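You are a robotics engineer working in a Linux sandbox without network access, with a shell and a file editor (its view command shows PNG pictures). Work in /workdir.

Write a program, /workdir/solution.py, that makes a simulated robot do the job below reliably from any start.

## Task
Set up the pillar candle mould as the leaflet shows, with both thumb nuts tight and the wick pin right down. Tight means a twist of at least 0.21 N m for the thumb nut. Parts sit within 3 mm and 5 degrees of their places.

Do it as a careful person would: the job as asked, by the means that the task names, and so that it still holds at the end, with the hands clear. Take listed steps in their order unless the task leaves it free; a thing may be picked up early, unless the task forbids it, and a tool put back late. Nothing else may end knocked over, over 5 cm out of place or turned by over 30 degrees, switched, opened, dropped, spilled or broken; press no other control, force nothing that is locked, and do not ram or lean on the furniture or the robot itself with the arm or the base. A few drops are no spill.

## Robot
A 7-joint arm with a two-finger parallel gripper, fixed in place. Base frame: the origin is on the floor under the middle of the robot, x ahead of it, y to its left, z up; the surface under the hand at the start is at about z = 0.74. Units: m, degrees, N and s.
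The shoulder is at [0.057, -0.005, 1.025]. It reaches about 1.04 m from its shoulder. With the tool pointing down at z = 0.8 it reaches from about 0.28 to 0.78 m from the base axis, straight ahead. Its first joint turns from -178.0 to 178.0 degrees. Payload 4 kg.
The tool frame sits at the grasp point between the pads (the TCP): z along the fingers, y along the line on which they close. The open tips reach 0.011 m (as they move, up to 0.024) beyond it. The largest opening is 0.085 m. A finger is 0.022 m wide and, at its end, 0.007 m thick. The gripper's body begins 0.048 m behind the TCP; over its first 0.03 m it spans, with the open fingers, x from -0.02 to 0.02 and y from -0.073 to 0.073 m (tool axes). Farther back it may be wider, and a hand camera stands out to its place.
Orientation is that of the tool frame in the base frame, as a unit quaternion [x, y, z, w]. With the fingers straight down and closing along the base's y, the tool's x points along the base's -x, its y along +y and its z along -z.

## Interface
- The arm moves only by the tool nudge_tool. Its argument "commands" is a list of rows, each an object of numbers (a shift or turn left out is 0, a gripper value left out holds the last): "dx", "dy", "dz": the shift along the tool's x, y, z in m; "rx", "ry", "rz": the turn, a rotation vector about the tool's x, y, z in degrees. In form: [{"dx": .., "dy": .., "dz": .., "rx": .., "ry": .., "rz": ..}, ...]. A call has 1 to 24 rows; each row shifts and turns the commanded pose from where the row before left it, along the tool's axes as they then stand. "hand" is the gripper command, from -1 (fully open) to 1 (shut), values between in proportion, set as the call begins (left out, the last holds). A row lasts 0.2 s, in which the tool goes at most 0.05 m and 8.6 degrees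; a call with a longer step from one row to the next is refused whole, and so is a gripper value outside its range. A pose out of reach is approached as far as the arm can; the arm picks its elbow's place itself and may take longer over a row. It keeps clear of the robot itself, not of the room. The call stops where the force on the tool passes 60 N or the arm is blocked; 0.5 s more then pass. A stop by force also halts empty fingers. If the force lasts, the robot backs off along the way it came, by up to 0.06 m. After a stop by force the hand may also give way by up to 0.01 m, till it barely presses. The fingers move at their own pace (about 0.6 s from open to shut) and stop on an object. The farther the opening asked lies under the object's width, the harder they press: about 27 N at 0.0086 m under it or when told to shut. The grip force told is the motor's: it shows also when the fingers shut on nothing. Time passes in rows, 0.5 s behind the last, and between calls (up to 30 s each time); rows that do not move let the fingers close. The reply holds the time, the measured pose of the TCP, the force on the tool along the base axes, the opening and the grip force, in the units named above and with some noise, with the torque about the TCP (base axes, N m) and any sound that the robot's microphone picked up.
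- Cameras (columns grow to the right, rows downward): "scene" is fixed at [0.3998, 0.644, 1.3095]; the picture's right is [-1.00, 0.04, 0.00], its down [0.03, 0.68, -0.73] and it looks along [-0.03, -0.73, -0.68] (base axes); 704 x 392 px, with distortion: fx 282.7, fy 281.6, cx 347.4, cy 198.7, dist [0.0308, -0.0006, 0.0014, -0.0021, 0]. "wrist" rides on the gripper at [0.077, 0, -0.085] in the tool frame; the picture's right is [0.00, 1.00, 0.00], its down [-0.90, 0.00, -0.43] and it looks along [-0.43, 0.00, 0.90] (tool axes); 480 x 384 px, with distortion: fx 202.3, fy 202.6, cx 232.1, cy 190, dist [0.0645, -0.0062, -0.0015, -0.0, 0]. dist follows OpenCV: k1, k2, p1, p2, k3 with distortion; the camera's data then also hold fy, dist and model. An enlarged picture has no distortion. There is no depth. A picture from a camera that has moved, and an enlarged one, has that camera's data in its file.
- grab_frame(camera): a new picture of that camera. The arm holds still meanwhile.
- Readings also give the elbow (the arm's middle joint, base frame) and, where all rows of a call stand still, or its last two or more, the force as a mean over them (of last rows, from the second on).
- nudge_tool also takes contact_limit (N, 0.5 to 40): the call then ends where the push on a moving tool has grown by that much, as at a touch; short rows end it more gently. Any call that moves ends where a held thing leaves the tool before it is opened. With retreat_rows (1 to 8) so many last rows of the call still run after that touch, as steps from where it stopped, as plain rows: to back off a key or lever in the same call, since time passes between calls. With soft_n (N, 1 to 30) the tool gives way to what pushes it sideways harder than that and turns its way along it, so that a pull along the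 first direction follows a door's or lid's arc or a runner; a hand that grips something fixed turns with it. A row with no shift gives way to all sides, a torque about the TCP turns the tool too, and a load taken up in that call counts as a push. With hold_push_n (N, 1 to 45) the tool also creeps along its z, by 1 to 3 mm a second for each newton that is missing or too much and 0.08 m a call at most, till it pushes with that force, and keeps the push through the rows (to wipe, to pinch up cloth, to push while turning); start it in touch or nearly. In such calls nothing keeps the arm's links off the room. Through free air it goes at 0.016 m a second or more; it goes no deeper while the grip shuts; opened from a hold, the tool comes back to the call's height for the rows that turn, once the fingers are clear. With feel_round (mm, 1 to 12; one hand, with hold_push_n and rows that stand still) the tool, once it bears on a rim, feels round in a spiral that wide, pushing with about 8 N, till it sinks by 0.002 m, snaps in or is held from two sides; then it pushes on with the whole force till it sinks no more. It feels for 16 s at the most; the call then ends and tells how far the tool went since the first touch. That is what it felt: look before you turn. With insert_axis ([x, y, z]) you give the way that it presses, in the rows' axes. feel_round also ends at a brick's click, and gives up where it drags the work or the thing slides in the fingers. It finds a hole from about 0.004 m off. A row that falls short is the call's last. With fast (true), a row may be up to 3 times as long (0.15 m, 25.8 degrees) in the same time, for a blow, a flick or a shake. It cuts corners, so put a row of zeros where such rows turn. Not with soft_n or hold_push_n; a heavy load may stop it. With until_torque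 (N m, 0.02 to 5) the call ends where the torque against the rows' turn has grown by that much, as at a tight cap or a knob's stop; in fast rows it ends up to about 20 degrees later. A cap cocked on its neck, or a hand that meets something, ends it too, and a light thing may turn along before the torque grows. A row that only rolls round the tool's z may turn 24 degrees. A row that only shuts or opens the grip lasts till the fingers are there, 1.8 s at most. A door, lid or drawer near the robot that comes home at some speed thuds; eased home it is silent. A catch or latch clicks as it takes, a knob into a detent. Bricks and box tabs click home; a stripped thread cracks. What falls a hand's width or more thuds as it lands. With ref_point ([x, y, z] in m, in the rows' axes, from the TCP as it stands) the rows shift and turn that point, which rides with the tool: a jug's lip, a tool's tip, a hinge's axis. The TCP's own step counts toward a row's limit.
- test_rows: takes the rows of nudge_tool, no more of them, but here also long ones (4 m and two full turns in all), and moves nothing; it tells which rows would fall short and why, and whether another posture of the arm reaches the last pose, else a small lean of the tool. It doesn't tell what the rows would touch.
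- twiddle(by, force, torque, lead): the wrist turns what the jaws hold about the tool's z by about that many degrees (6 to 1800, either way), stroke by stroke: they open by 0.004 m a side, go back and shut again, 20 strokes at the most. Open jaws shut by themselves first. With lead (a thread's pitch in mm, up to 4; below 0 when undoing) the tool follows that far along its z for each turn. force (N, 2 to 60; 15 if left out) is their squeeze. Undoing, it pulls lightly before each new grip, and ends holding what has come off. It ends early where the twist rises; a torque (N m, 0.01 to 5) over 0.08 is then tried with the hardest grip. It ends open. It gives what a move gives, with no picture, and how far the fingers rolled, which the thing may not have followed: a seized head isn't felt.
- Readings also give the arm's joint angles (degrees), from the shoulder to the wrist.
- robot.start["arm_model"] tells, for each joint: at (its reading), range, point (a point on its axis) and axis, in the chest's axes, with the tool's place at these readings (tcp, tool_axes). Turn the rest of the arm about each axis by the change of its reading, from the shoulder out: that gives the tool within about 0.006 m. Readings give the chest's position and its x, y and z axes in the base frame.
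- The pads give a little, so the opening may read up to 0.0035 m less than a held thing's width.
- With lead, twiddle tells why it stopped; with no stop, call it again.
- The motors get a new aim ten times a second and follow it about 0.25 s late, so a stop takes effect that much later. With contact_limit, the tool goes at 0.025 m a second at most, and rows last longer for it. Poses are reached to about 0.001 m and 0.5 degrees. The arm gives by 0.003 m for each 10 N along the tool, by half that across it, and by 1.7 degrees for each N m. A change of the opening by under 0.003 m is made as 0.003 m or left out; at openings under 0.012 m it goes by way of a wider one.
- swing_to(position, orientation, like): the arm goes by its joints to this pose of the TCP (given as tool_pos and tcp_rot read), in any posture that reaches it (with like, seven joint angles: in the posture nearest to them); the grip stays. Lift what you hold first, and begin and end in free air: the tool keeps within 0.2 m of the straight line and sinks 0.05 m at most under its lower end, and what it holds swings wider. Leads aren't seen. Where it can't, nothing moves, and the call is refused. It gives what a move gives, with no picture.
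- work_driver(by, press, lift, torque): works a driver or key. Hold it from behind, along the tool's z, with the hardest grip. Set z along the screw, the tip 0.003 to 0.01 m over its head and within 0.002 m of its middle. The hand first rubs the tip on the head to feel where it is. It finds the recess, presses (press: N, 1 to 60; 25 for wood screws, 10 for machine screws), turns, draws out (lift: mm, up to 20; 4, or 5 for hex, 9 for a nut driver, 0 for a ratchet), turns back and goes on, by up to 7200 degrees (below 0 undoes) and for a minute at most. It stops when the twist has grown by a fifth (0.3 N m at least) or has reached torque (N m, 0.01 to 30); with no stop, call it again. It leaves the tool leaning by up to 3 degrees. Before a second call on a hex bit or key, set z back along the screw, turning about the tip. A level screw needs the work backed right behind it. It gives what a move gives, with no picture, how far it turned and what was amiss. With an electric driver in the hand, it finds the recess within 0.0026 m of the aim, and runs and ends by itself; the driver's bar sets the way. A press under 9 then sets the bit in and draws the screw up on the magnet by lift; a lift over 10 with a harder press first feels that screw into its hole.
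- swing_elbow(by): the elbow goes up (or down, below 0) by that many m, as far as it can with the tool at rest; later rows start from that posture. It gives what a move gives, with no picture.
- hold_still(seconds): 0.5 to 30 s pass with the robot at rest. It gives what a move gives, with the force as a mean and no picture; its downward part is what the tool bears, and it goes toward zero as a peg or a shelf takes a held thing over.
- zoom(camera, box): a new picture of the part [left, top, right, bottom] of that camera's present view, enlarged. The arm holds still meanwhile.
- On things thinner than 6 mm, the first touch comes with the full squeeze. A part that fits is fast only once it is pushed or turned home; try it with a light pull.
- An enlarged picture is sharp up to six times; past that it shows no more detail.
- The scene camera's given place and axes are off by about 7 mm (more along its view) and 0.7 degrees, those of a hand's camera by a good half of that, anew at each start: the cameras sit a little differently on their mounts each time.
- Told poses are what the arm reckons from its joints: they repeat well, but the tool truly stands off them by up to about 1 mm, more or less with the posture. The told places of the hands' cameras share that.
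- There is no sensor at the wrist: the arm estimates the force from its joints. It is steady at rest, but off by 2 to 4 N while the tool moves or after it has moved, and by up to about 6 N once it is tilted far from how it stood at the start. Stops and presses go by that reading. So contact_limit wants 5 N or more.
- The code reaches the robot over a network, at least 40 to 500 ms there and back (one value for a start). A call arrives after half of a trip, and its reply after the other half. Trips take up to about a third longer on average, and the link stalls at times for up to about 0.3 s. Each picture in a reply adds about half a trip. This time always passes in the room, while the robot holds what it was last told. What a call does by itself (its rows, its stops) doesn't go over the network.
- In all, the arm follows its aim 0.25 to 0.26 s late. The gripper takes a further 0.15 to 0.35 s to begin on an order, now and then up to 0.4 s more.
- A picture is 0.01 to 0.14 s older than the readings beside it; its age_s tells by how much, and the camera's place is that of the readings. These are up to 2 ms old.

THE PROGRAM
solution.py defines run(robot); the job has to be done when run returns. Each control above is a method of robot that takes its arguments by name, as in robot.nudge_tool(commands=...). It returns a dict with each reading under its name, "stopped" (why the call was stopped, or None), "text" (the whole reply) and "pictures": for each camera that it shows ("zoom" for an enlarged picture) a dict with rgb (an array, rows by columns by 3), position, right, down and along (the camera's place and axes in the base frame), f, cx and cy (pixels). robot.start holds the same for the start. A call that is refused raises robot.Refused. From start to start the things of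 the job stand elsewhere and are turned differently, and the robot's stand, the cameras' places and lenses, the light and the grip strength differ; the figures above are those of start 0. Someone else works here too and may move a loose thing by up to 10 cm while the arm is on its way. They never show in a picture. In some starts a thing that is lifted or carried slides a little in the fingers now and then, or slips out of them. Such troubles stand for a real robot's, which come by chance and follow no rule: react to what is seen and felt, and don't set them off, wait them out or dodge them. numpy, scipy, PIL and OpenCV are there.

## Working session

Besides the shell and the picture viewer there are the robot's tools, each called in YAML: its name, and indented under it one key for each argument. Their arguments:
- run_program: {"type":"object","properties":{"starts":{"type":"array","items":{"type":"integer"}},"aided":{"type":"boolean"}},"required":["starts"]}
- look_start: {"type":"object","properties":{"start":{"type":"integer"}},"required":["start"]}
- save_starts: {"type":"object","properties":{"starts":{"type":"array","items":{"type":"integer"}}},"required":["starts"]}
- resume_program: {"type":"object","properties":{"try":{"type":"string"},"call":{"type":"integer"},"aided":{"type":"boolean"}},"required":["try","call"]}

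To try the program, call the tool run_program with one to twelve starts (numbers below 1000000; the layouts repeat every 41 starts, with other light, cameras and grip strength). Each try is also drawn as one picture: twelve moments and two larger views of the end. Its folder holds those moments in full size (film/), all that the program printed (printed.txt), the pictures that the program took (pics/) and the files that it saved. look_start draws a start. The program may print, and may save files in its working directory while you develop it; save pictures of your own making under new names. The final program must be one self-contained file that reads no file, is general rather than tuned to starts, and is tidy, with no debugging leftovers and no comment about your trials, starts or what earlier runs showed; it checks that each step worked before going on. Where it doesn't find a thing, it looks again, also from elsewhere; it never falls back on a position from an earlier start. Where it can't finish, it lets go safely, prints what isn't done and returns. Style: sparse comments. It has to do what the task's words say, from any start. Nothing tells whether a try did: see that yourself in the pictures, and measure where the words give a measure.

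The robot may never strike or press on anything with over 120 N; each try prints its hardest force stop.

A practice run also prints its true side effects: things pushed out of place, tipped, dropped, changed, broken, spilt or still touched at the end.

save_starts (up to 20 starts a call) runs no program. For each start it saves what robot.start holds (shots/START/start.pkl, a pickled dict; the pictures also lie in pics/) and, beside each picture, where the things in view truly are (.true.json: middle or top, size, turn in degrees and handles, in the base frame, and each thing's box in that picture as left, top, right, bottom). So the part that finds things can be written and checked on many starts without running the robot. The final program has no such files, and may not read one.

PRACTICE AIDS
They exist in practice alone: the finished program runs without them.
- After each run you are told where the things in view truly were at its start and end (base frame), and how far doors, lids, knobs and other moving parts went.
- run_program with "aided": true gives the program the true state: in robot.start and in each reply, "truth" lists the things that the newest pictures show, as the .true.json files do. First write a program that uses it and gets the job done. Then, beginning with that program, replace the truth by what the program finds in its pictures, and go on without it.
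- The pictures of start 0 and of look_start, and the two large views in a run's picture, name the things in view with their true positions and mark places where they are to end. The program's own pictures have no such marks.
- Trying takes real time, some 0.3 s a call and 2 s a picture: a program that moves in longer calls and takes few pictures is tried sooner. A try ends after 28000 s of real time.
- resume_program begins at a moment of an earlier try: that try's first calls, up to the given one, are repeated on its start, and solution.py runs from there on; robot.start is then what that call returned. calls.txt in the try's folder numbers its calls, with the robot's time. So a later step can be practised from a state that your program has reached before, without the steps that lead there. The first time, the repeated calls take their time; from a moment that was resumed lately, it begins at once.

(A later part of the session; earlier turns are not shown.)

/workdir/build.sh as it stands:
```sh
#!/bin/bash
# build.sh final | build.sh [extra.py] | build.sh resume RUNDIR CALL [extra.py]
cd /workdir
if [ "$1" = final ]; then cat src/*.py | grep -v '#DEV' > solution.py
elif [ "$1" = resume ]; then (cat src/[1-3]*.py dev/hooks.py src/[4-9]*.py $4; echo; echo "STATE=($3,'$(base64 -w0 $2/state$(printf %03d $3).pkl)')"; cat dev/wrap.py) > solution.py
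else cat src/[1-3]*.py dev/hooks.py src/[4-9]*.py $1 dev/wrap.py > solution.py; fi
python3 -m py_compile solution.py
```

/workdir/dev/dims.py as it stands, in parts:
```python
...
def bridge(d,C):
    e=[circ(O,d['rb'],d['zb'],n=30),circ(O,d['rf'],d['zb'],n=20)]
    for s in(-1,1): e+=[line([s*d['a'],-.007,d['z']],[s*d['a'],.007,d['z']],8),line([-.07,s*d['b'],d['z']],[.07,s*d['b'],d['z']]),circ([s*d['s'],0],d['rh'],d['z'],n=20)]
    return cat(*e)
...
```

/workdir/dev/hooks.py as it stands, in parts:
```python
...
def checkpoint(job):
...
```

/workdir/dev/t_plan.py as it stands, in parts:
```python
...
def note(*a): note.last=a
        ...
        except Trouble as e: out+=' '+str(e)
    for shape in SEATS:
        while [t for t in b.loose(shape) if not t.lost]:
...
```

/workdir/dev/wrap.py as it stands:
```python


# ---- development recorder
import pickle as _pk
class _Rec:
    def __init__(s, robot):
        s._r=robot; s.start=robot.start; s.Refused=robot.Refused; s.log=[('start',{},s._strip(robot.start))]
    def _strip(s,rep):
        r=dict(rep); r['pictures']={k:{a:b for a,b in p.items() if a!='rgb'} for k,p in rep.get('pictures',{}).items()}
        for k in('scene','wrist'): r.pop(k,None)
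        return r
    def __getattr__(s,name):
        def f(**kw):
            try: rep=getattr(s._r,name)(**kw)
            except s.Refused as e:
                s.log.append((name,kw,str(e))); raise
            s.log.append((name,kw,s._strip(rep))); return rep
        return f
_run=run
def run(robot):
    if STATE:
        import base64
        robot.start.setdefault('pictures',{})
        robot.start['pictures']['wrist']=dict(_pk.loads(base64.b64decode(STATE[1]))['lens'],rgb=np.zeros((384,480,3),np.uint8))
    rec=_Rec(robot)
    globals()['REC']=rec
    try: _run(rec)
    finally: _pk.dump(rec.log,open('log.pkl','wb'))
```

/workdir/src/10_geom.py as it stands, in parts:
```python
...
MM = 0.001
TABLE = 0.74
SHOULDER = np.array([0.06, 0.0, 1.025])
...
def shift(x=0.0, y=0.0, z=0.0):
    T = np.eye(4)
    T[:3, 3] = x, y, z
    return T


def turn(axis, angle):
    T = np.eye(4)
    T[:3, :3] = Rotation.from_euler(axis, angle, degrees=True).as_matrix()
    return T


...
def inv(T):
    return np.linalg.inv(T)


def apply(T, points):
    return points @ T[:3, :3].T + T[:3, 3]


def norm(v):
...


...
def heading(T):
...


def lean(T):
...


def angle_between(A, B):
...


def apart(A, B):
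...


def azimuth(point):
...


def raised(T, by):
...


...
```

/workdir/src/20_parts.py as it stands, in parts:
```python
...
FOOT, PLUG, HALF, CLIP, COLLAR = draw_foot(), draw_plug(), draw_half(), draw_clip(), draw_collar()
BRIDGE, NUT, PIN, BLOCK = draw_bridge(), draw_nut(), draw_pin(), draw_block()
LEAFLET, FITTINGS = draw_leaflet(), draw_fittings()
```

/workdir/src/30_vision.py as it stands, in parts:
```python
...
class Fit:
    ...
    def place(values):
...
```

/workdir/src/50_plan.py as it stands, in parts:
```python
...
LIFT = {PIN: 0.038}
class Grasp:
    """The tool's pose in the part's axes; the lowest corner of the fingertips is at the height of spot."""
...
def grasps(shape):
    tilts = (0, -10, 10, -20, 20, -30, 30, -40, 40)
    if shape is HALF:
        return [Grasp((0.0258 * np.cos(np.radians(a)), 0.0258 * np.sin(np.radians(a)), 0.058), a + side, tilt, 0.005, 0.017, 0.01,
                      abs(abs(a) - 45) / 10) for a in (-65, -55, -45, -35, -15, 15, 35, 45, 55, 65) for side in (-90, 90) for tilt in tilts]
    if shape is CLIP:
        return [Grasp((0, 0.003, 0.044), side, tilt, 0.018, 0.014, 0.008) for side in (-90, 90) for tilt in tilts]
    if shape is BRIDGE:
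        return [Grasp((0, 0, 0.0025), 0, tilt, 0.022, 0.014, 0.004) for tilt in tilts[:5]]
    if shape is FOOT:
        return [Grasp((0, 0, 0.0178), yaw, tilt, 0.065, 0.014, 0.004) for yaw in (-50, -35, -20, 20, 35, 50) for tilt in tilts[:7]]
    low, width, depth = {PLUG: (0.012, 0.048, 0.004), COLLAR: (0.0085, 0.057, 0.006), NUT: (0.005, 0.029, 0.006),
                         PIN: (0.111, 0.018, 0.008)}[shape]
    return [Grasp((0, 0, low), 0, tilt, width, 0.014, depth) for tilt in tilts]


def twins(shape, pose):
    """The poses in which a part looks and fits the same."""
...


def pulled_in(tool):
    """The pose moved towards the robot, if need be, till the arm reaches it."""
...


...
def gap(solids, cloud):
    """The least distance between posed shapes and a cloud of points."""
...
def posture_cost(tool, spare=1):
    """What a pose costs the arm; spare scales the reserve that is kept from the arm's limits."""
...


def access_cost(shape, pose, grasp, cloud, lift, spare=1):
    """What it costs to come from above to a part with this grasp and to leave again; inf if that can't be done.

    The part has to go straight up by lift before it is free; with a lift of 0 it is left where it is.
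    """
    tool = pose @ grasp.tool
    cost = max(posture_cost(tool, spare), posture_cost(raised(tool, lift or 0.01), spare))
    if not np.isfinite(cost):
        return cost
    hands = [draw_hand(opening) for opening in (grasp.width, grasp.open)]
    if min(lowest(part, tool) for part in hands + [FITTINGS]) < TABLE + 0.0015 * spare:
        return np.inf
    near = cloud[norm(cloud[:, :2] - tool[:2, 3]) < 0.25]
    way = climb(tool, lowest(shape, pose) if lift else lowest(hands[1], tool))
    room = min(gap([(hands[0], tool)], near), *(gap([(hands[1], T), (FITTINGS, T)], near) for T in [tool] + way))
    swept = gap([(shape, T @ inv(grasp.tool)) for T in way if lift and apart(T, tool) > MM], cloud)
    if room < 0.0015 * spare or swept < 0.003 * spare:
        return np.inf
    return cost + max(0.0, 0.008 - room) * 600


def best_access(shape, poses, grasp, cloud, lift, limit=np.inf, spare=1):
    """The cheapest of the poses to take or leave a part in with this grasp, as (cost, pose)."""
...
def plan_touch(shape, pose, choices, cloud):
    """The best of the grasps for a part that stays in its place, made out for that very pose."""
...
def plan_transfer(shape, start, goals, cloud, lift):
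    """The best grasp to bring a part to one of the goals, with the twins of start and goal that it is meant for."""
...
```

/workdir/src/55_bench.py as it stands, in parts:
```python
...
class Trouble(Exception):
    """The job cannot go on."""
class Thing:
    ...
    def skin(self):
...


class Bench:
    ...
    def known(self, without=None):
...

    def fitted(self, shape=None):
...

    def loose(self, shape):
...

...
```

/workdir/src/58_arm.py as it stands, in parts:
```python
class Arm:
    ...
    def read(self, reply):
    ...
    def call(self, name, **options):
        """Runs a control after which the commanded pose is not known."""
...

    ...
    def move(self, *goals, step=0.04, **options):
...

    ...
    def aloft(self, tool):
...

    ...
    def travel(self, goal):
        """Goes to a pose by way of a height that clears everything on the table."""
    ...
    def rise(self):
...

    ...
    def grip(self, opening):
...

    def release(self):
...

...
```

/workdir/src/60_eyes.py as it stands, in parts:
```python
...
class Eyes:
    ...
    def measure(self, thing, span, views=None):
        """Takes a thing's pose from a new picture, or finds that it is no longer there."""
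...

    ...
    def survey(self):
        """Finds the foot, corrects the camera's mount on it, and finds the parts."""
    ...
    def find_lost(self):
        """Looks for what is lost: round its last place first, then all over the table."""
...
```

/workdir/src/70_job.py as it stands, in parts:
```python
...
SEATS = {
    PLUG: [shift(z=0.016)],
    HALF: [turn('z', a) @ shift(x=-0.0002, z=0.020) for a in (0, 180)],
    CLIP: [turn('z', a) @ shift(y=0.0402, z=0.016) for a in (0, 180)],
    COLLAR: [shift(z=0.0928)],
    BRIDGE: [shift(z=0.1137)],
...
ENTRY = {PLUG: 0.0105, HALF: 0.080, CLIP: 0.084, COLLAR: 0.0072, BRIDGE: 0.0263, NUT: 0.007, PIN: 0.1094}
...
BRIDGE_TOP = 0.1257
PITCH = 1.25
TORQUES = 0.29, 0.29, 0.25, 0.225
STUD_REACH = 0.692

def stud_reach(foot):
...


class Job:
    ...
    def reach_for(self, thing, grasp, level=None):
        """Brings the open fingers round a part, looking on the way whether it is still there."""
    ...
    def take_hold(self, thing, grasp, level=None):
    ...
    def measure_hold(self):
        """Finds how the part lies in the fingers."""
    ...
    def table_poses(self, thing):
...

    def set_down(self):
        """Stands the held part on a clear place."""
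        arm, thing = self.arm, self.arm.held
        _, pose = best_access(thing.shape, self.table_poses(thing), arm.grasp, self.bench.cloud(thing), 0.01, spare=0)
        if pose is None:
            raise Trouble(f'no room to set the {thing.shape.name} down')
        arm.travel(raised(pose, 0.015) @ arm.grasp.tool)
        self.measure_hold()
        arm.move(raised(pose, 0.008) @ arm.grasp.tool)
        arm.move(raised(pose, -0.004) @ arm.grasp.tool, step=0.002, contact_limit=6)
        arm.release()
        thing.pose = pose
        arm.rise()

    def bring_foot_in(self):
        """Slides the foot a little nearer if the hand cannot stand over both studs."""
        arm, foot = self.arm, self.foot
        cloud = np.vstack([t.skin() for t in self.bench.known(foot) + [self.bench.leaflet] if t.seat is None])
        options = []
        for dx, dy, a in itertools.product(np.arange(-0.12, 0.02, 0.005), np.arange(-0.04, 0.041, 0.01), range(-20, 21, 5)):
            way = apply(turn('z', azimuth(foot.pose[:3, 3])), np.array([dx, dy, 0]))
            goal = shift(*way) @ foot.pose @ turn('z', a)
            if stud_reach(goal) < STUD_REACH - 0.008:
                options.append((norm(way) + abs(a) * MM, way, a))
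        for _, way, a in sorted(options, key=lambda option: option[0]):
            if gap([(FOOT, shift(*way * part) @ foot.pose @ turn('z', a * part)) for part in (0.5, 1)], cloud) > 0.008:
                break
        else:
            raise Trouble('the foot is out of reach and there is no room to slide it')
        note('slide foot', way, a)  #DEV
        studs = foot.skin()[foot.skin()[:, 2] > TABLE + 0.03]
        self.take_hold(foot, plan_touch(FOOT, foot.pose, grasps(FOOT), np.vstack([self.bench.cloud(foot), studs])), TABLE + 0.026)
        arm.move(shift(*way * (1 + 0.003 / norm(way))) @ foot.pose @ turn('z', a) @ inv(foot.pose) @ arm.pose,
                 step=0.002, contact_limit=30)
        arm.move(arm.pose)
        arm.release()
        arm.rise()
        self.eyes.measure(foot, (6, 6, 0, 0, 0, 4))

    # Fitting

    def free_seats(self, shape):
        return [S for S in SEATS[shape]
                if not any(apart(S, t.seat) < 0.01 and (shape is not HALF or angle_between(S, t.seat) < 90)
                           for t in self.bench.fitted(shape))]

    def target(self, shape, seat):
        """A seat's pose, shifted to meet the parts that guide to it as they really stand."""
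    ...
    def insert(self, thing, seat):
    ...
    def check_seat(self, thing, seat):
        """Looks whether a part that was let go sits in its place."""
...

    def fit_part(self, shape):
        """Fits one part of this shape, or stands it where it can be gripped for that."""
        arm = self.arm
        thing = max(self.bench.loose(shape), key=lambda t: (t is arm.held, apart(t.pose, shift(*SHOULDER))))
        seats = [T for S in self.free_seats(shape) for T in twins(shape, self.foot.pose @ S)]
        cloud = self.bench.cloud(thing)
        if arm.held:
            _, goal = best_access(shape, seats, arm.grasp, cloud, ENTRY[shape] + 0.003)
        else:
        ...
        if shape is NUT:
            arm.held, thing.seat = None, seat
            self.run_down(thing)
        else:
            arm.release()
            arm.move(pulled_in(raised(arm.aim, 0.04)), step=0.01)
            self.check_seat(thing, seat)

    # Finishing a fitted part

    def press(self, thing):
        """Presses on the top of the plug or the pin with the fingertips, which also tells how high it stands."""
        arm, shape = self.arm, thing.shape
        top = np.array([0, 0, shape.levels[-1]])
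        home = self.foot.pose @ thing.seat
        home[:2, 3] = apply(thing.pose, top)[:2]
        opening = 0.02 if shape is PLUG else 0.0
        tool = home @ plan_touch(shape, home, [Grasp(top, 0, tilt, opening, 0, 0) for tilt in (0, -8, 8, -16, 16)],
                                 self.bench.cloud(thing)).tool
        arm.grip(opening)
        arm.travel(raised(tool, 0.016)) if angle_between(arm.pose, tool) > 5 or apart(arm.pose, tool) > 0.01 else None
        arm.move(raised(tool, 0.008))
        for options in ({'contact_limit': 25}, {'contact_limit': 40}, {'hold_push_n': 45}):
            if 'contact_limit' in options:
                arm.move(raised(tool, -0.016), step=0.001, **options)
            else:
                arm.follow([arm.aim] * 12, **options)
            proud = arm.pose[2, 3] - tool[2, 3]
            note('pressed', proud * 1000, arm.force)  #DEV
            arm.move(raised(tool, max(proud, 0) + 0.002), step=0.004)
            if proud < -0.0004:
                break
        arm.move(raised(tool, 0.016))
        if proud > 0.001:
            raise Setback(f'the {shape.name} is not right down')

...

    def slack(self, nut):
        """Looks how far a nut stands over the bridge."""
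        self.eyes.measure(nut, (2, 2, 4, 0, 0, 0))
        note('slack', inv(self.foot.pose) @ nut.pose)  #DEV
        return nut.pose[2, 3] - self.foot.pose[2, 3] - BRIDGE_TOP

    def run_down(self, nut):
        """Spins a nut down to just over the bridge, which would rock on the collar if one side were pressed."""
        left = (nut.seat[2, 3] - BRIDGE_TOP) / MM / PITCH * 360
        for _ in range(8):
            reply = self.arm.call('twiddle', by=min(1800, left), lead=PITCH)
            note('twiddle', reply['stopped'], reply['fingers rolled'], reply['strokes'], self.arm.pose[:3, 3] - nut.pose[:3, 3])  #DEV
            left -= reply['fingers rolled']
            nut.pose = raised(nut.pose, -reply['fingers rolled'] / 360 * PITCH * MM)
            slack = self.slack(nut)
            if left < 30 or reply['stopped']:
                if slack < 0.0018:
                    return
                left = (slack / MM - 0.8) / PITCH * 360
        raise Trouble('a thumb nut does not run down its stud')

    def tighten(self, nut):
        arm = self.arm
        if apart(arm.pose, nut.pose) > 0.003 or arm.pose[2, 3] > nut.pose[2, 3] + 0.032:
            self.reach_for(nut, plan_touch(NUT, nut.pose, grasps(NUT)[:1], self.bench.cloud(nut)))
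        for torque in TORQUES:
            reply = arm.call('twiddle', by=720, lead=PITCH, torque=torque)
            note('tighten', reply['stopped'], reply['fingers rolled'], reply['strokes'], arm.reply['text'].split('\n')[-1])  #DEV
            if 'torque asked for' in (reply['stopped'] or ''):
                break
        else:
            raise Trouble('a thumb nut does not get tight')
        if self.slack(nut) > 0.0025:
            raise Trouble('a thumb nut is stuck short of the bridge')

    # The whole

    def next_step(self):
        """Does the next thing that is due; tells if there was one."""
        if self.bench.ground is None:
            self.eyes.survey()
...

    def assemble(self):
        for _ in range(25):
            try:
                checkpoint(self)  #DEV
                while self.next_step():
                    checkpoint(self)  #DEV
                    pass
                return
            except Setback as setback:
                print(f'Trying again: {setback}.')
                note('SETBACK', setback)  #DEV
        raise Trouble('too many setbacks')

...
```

```bash
cd /workdir && python3 - <<'E'
def sub(f,a,b):
    s=open(f).read(); assert s.count(a)==1,(f,a,s.count(a)); open(f,'w').write(s.replace(a,b))
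f='src/50_plan.py'
sub(f,'''        return [Grasp((0, 0.003, 0.044), side, tilt, 0.018, 0.014, 0.008) for side in (-90, 90) for tilt in tilts]
''','''        return [Grasp((0, y, z), side, tilt, 0.018, 0.014, depth, cost) for side in (-90, 90) for tilt in tilts + (-5, 5, -15, 15)
                for y, z, depth, cost in ((0.003, 0.044, 0.008, 0), (0.0075, 0.048, 0.005, 4))]
''')
sub(f,'''        return [Grasp((0, 0, 0.0025), 0, tilt, 0.022, 0.014, 0.004) for tilt in tilts[:5]]
''','''        return ([Grasp((0, 0, 0.0025), 0, tilt, 0.022, 0.014, 0.004) for tilt in tilts[:5]]
                + [Grasp((0, 0, 0.0128), yaw, tilt, 0.016, 0.014, 0.004, 4) for yaw in range(0, 180, 30) for tilt in tilts[:5]])
''')
sub(f,'posture_cost(raised(tool, lift or 0.01), spare)','posture_cost(raised(tool, lift), spare)')

f='src/70_job.py'
s=open(f).read()
i=s.index('    def set_down(self):'); j=s.index('    # Fitting')
s=s[:i]+'''    def set_down(self):
        """Stands the held part on a clear place, if possible so that it can be fitted from there."""
        arm, thing = self.arm, self.arm.held
        cloud = self.bench.cloud(thing)
        options = sorted(((access_cost(thing.shape, T, arm.grasp, cloud, 0.01, 0.5), T) for T in self.table_poses(thing)),
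                         key=lambda option: option[0])
        poses = [T for cost, T in options if cost < np.inf]
        if not poses:
            raise Trouble(f'there is no room to set the {thing.shape.name} down')
        pose = next((T for T in poses[:12] if self.plan_fitting(thing, T)), poses[0])
        arm.travel(raised(pose, 0.015) @ arm.grasp.tool)
        self.measure_hold()
        arm.move(raised(pose, 0.008) @ arm.grasp.tool)
        arm.move(raised(pose, -0.004) @ arm.grasp.tool, step=0.002, contact_limit=6)
        arm.release()
        thing.pose = pose
        arm.rise()

    def pick(self, thing, plan):
        grasp, thing.pose, _ = plan
        self.take_hold(thing, grasp)
        self.arm.move(raised(self.arm.aim, LIFT.get(thing.shape, 0.01)), step=0.01)

    def move_aside(self, things):
        """Stands the first of the things that can be gripped on a clear place."""
        for thing in things:
            if thing.shape in (FOOT, BLOCK, PIN) or thing.seat is not None:
                continue
            plan = plan_transfer(thing.shape, thing.pose, self.table_poses(thing), self.bench.cloud(thing), 0.01)
            if plan:
                self.pick(thing, plan)
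                self.set_down()
                return
        raise Trouble(f'the {things[0].shape.name} cannot be gripped where it is')

    def plan_slide(self):
        """The least shift of the foot that lets the hand stand over both studs, and the things in its way."""
        foot = self.foot
        others = [(t, t.skin()) for t in self.bench.known(foot) + [self.bench.leaflet] if t.seat is None]
        options = []
        for dx, dy, a in itertools.product(np.arange(-0.12, 0.02, 0.004), np.arange(-0.04, 0.041, 0.01), range(-20, 21, 5)):
            way = apply(turn('z', azimuth(foot.pose[:3, 3])), np.array([dx, dy, 0]))
            goal = shift(*way) @ foot.pose @ turn('z', a)
            if stud_reach(goal) < STUD_REACH - 0.005:
                options.append((norm(way) + abs(a) * MM + (norm(way) > 0.042), goal))
        best = np.inf, None, None
        for cost, goal in sorted(options, key=lambda option: option[0]):
            if cost < best[0]:
                blocking = [t for t, skin in others if gap([(FOOT, goal)], skin) < 0.008]
                cost += sum(np.inf if t.shape in (BLOCK, PIN, LEAFLET) else 0.03 for t in blocking)
                best = min(best, (cost, goal, blocking), key=lambda option: option[0])
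        if best[1] is None:
            raise Trouble('the foot is out of reach and there is no room to slide it')
        note('slide foot', best[1][:3, 3] - foot.pose[:3, 3], heading(inv(foot.pose) @ best[1]), [t.shape.name for t in best[2]])  #DEV
        return best[1:]

    def bring_foot_in(self):
        arm, foot = self.arm, self.foot
        goal, blocking = self.plan_slide()
        if blocking:
            self.move_aside(blocking)
            return
        studs = foot.skin()[foot.skin()[:, 2] > TABLE + 0.03]
        self.take_hold(foot, plan_touch(FOOT, foot.pose, grasps(FOOT), np.vstack([self.bench.cloud(foot), studs])), TABLE + 0.026)
        way = goal[:3, 3] - foot.pose[:3, 3]
        arm.move(shift(*way / (norm(way) + MM) * 0.002) @ goal @ inv(foot.pose) @ arm.pose, step=0.002, contact_limit=30)
        arm.move(arm.pose)
        arm.release()
        arm.rise()
        self.eyes.measure(foot, (6, 6, 0, 0, 0, 4))

'''+s[j:]
i=s.index('    def fit_part(self'); j=s.index('    # Finishing')
s=s[:i]+'''    def seat_poses(self, shape):
        return [T for S in self.free_seats(shape) for T in twins(shape, self.foot.pose @ S)]

    def plan_fitting(self, thing, pose):
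        shape = thing.shape
        return plan_transfer(shape, pose, self.seat_poses(shape), self.bench.cloud(thing), ENTRY[shape] + 0.003)

    def fetch(self, shape):
        """Picks up a part so that it can be fitted, or else makes that easier."""
        things = sorted(self.bench.loose(shape), key=lambda t: -apart(t.pose, shift(*SHOULDER)))
        for thing in things:
            plan = self.plan_fitting(thing, thing.pose)
            if plan:
                self.pick(thing, plan)
                return
        self.move_aside(things + sorted(self.bench.known(), key=lambda t: apart(t.pose, things[0].pose))[1:4])

    def fit_held(self):
        arm, thing, shape = self.arm, self.arm.held, self.arm.held.shape
        _, goal = best_access(shape, self.seat_poses(shape), arm.grasp, self.bench.cloud(thing), ENTRY[shape] + 0.003, spare=0.6)
        if goal is None:
            self.set_down()
            return
        seat = inv(self.foot.pose) @ goal
        arm.travel(pulled_in(arm.aloft(goal @ arm.grasp.tool)))
        self.insert(thing, seat)
        if shape is NUT and lean(arm.pose) < 2:
            arm.held, thing.seat = None, seat
            return
        arm.release()
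        arm.move(pulled_in(raised(arm.aim, 0.04)), step=0.01)
        self.check_seat(thing, seat)

'''+s[j:]
i=s.index('    def slack(self'); j=s.index('    def assemble')
s=s[:i]+'''    def slack(self, nut):
        """How far a nut stands over the bridge."""
        return nut.pose[2, 3] - self.foot.pose[2, 3] - BRIDGE_TOP

    def twiddle(self, nut, **options):
        arm = self.arm
        if apart(arm.pose, nut.pose) > 0.003 or arm.pose[2, 3] > nut.pose[2, 3] + 0.033 or lean(arm.pose) > 2:
            self.reach_for(nut, plan_touch(NUT, nut.pose, grasps(NUT)[:1], self.bench.cloud(nut)))
        reply = arm.call('twiddle', lead=PITCH, **options)
        nut.pose = raised(nut.pose, -min(reply['fingers rolled'] / 360 * PITCH * MM, self.slack(nut)))
        self.eyes.measure(nut, (2, 2, 5, 0, 0, 0))
        note('twiddle', options, reply['stopped'], reply['fingers rolled'], reply['strokes'], 'slack', self.slack(nut) * 1000, arm.pose[:3, 3] - nut.pose[:3, 3])  #DEV
        return reply

    def run_down(self, nut):
        """Spins a nut down to just over the bridge, which would rock on the collar if one side were pressed."""
        left = (nut.seat[2, 3] - BRIDGE_TOP) / MM / PITCH * 360
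        for _ in range(8):
            reply = self.twiddle(nut, by=min(1800, left, max(60, (self.slack(nut) / MM + 1) / PITCH * 360)))
            left -= reply['fingers rolled']
            if left < 30 or reply['stopped'] or self.slack(nut) < 0:
                if self.slack(nut) < SLACK:
                    return
                left = (self.slack(nut) / MM - 0.8) / PITCH * 360
        raise Trouble('a thumb nut does not run down its stud')

    def tighten(self, nut):
        for torque in TORQUES:
            if 'torque asked for' in (self.twiddle(nut, by=720, torque=torque)['stopped'] or ''):
                break
        else:
            raise Trouble('a thumb nut does not get tight')
        if self.slack(nut) > SLACK + 0.0007:
            raise Trouble('a thumb nut is stuck short of the bridge')

    # The whole

    def next_step(self):
        """Does the next thing that is due; tells if there was one."""
        bench = self.bench
        high_nuts = [t for t in bench.fitted(NUT) if not t.finished and self.slack(t) > SLACK]
        if bench.ground is None:
            self.eyes.survey()
        elif any(t.lost for t in bench.things):
            self.eyes.find_lost()
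        elif stud_reach(self.foot.pose) > STUD_REACH and not bench.fitted() and not self.arm.held:
            self.bring_foot_in()
        elif high_nuts:
            self.run_down(high_nuts[0])
        else:
            return self.follow_leaflet()
        return True

    def follow_leaflet(self):
        finish = {PLUG: self.press, HALF: self.square, CLIP: self.square, NUT: self.tighten, PIN: self.press}
        held = self.arm.held
        for shape in SEATS:
            due = [t for t in self.bench.fitted(shape) if shape in finish and not t.finished]
            if held and held.shape is shape:
                self.fit_held()
            elif held and (due or self.bench.loose(shape)):
                self.set_down()
            elif self.bench.loose(shape):
                self.fetch(shape)
            elif due:
                thing = min(due, key=lambda t: apart(t.pose, self.arm.pose))
                finish[shape](thing)
                thing.finished = True
            else:
                continue
            return True
        return False

'''+s[j:]
s=s.replace('STUD_REACH = 0.692','SLACK = 0.0018\nSTUD_REACH = 0.698')
s=s.replace('''        for _ in range(25):
            try:
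                checkpoint(self)  #DEV
                while self.next_step():
                    checkpoint(self)  #DEV
                    pass
                return
''','''        for _ in range(90):
            checkpoint(self)  #DEV
            try:
                if not self.next_step():
                    return
''')
s=s.replace('''        arm.travel(raised(tool, 0.016)) if angle_between(arm.pose, tool) > 5 or apart(arm.pose, tool) > 0.01 else None
''','''        arm.travel(raised(tool, 0.016))
''')
s=s.replace('''        arm.grip(opening)
        arm.travel(raised(tool, 0.016))''','''        arm.travel(raised(tool, 0.016))
        arm.grip(opening)''')
open(f,'w').write(s)

s=open('dev/t_plan.py').read()
i=s.index("        class A"); j=s.index("    for shape in SEATS")
s=s[:i]+'''        goal,bl=job.plan_slide(); out+=f' slide {((goal-b.foot.pose)[:2,3]*1000).round()} {note.last[2]:.0f} {note.last[3]}'; b.foot.pose=goal
        for t in bl: t.pose=job.table_poses(t)[0]
'''+s[j:]
open('dev/t_plan.py','w').write(s)
E
timeout 500 python3 dev/t_plan.py $(seq 0 19)
```

```text
0: stud 0.624 | plug 3.5 p0 | half 1.2 t10 | half 1.0 s0 s0 | clip 3.0 | clip 3.5 t5 s0 s0 | collar 3.6 | bridge 2.7 | nut 0.0 | nut 0.0 s0 s0 | pin 3.5 p0 4s
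1: stud 0.555 | plug 3.5 p0 | half 0.0 | half 1.0 s0 s0 | clip 3.0 | clip 3.3 t5 s0 s0 | collar 3.6 | bridge 4.0 | nut 0.0 | nut 0.0 s0 s0 | pin 3.5 p0 4s
2: stud 0.499 | plug 3.5 p0 | half 0.0 | half 2.0 s0 s0 | clip 3.0 | clip 9.5 t40 s0 s0 | collar 3.6 | bridge 4.0 | nut 0.0 | nut 0.0 s0 s0 | pin 3.5 p0 4s
3: stud 0.554 | plug 4.0 p0 | half 0.0 | half 1.0 s0 s0 | clip 3.8 | clip 4.8 s0 s0 | collar 3.6 | bridge 4.0 | nut 0.0 | nut 0.0 s0 s0 | pin 3.5 p0 4s
4: stud 0.708 slide [-16.  -2.] 0 [] | plug 3.5 p0 | half 6.5 t20 | half 1.1 s0 s0 | clip 4.3 t5 | clip 6.1 s0 s0 | collar 3.6 | bridge 2.7 | nut 0.0 | nut 1.2 t10 s0 s0 | pin 4.0 t10 p0 4s
5: stud 0.500 | plug 3.5 p0 | half 1.2 t10 | half 1.0 s0 s0 | clip 3.0 | clip 5.0 t5 s0 s0 | collar 3.6 | bridge 2.7 | nut 0.0 | nut 0.0 s0 s0 | pin 3.5 p0 3s
6: stud 0.616 | plug 3.5 p0 | half 0.5 | half 1.0 s0 s0 | clip 3.4 | clip inf RE0.0 | clip 3.2 s0 s0 | collar 3.6 | bridge 2.7 | nut 0.0 | nut 0.0 s0 s0 | pin 3.7 p0 3s
7: stud 0.620 | plug 3.5 p0 | half 1.2 t10 | half 1.0 s0 s0 | clip 3.0 | clip 3.0 s0 s0 | collar 3.6 | bridge 2.7 | nut 0.0 | nut 0.0 s0 s0 | pin 3.5 p0 3s
8: stud 0.727 slide [-20. -28.] 5 [] | plug 3.8 p0 | half 2.6 t10 | half 4.8 s0 s0 | clip 4.9 t5 | clip 10.2 t10 s0 s10 | collar 4.3 t10 | bridge 5.1 | nut 1.2 t10 | nut 1.2 t10 s0 s0 | pin 4.8 t10 p8 4s
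9: stud 0.562 | plug 3.5 p0 | half 0.0 | half 1.0 s0 s0 | clip 3.0 | clip 4.6 t5 s0 s0 | collar 4.3 t10 | bridge 2.7 | nut 0.0 | nut 0.0 s0 s0 | pin 3.5 p0 4s
10: stud 0.713 slide [-14.  -9.] -5 [] | plug 3.6 p0 | half 0.7 | half 4.4 s0 s0 | clip 4.9 | clip 10.1 t10 s10 s0 | collar 4.3 t10 | bridge 4.9 t10 | nut 1.2 t10 | nut 1.2 t10 s0 s0 | pin 4.7 t10 p8 4s
11: stud 0.428 | plug 3.5 p0 | half 0.0 | half 1.0 s0 s0 | clip 3.0 | clip 8.2 t30 s0 s0 | collar 3.6 | bridge 2.7 | nut 0.0 | nut 0.0 s0 s0 | pin 3.5 p0 3s
12: stud 0.606 | plug 3.5 p0 | half 0.0 | half 1.0 s0 s0 | clip 3.0 | clip 4.8 t5 s0 s0 | collar 4.1 | bridge 4.0 | nut 0.0 | nut 0.0 s0 s0 | pin 4.0 t10 p0 4s
13: stud 0.686 | plug 3.5 p0 | half 0.0 | half 1.0 s0 s0 | clip 5.9 | clip 3.0 s0 s0 | collar 3.6 | bridge 2.7 | nut 0.0 | nut 1.2 t10 s0 s0 | pin 4.0 t10 p0 4s
14: stud 0.477 | plug 3.5 p0 | half 0.0 | half 1.0 s0 s0 | clip 3.0 | clip 6.2 t15 s0 s0 | collar 3.6 | bridge 3.7 t10 | nut 0.0 | nut 0.0 s0 s0 | pin 3.5 p0 4s
15: stud 0.451 | plug 3.5 p0 | half 0.0 | half 1.0 s0 s0 | clip 3.0 | clip 5.6 t10 s0 s0 | collar 3.6 | bridge 5.0 | nut 0.0 | nut 0.0 s0 s0 | pin 3.5 p0 4s
16: stud 0.601 | plug 3.5 p0 | half 1.2 t10 | half 1.0 s0 s0 | clip 3.0 | clip 3.3 t5 s0 s0 | collar 3.6 | bridge 2.7 | nut 0.0 | nut 0.0 s0 s0 | pin 3.5 p0 4s
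17: stud 0.688 | plug 3.5 p0 | half 4.1 t20 | half 2.3 s0 s0 | clip 10.4 t10 | clip 8.9 t5 s0 s0 | collar 3.7 | bridge 3.7 t10 | nut 0.0 | nut 1.2 t10 s0 s0 | pin 4.0 t10 p8 3s
18: stud 0.585 | plug 3.5 p0 | half 1.2 t10 | half 1.0 s0 s0 | clip 3.0 | clip inf RE1.9 | clip 3.0 s0 s0 | collar 3.6 | bridge 2.7 | nut 0.0 | nut 0.0 s0 s0 | pin 4.0 t10 p0 4s
19: stud 0.638 | plug 3.5 p0 | half 0.0 | half 1.4 s0 s0 | clip 3.0 | clip 3.0 t5 s0 s0 | collar 3.6 | bridge 2.7 | nut 0.0 | nut 0.0 s0 s0 | pin 3.5 p0 4s
```

```bash
cd /workdir && ./build.sh
```

```text
(no output)
```

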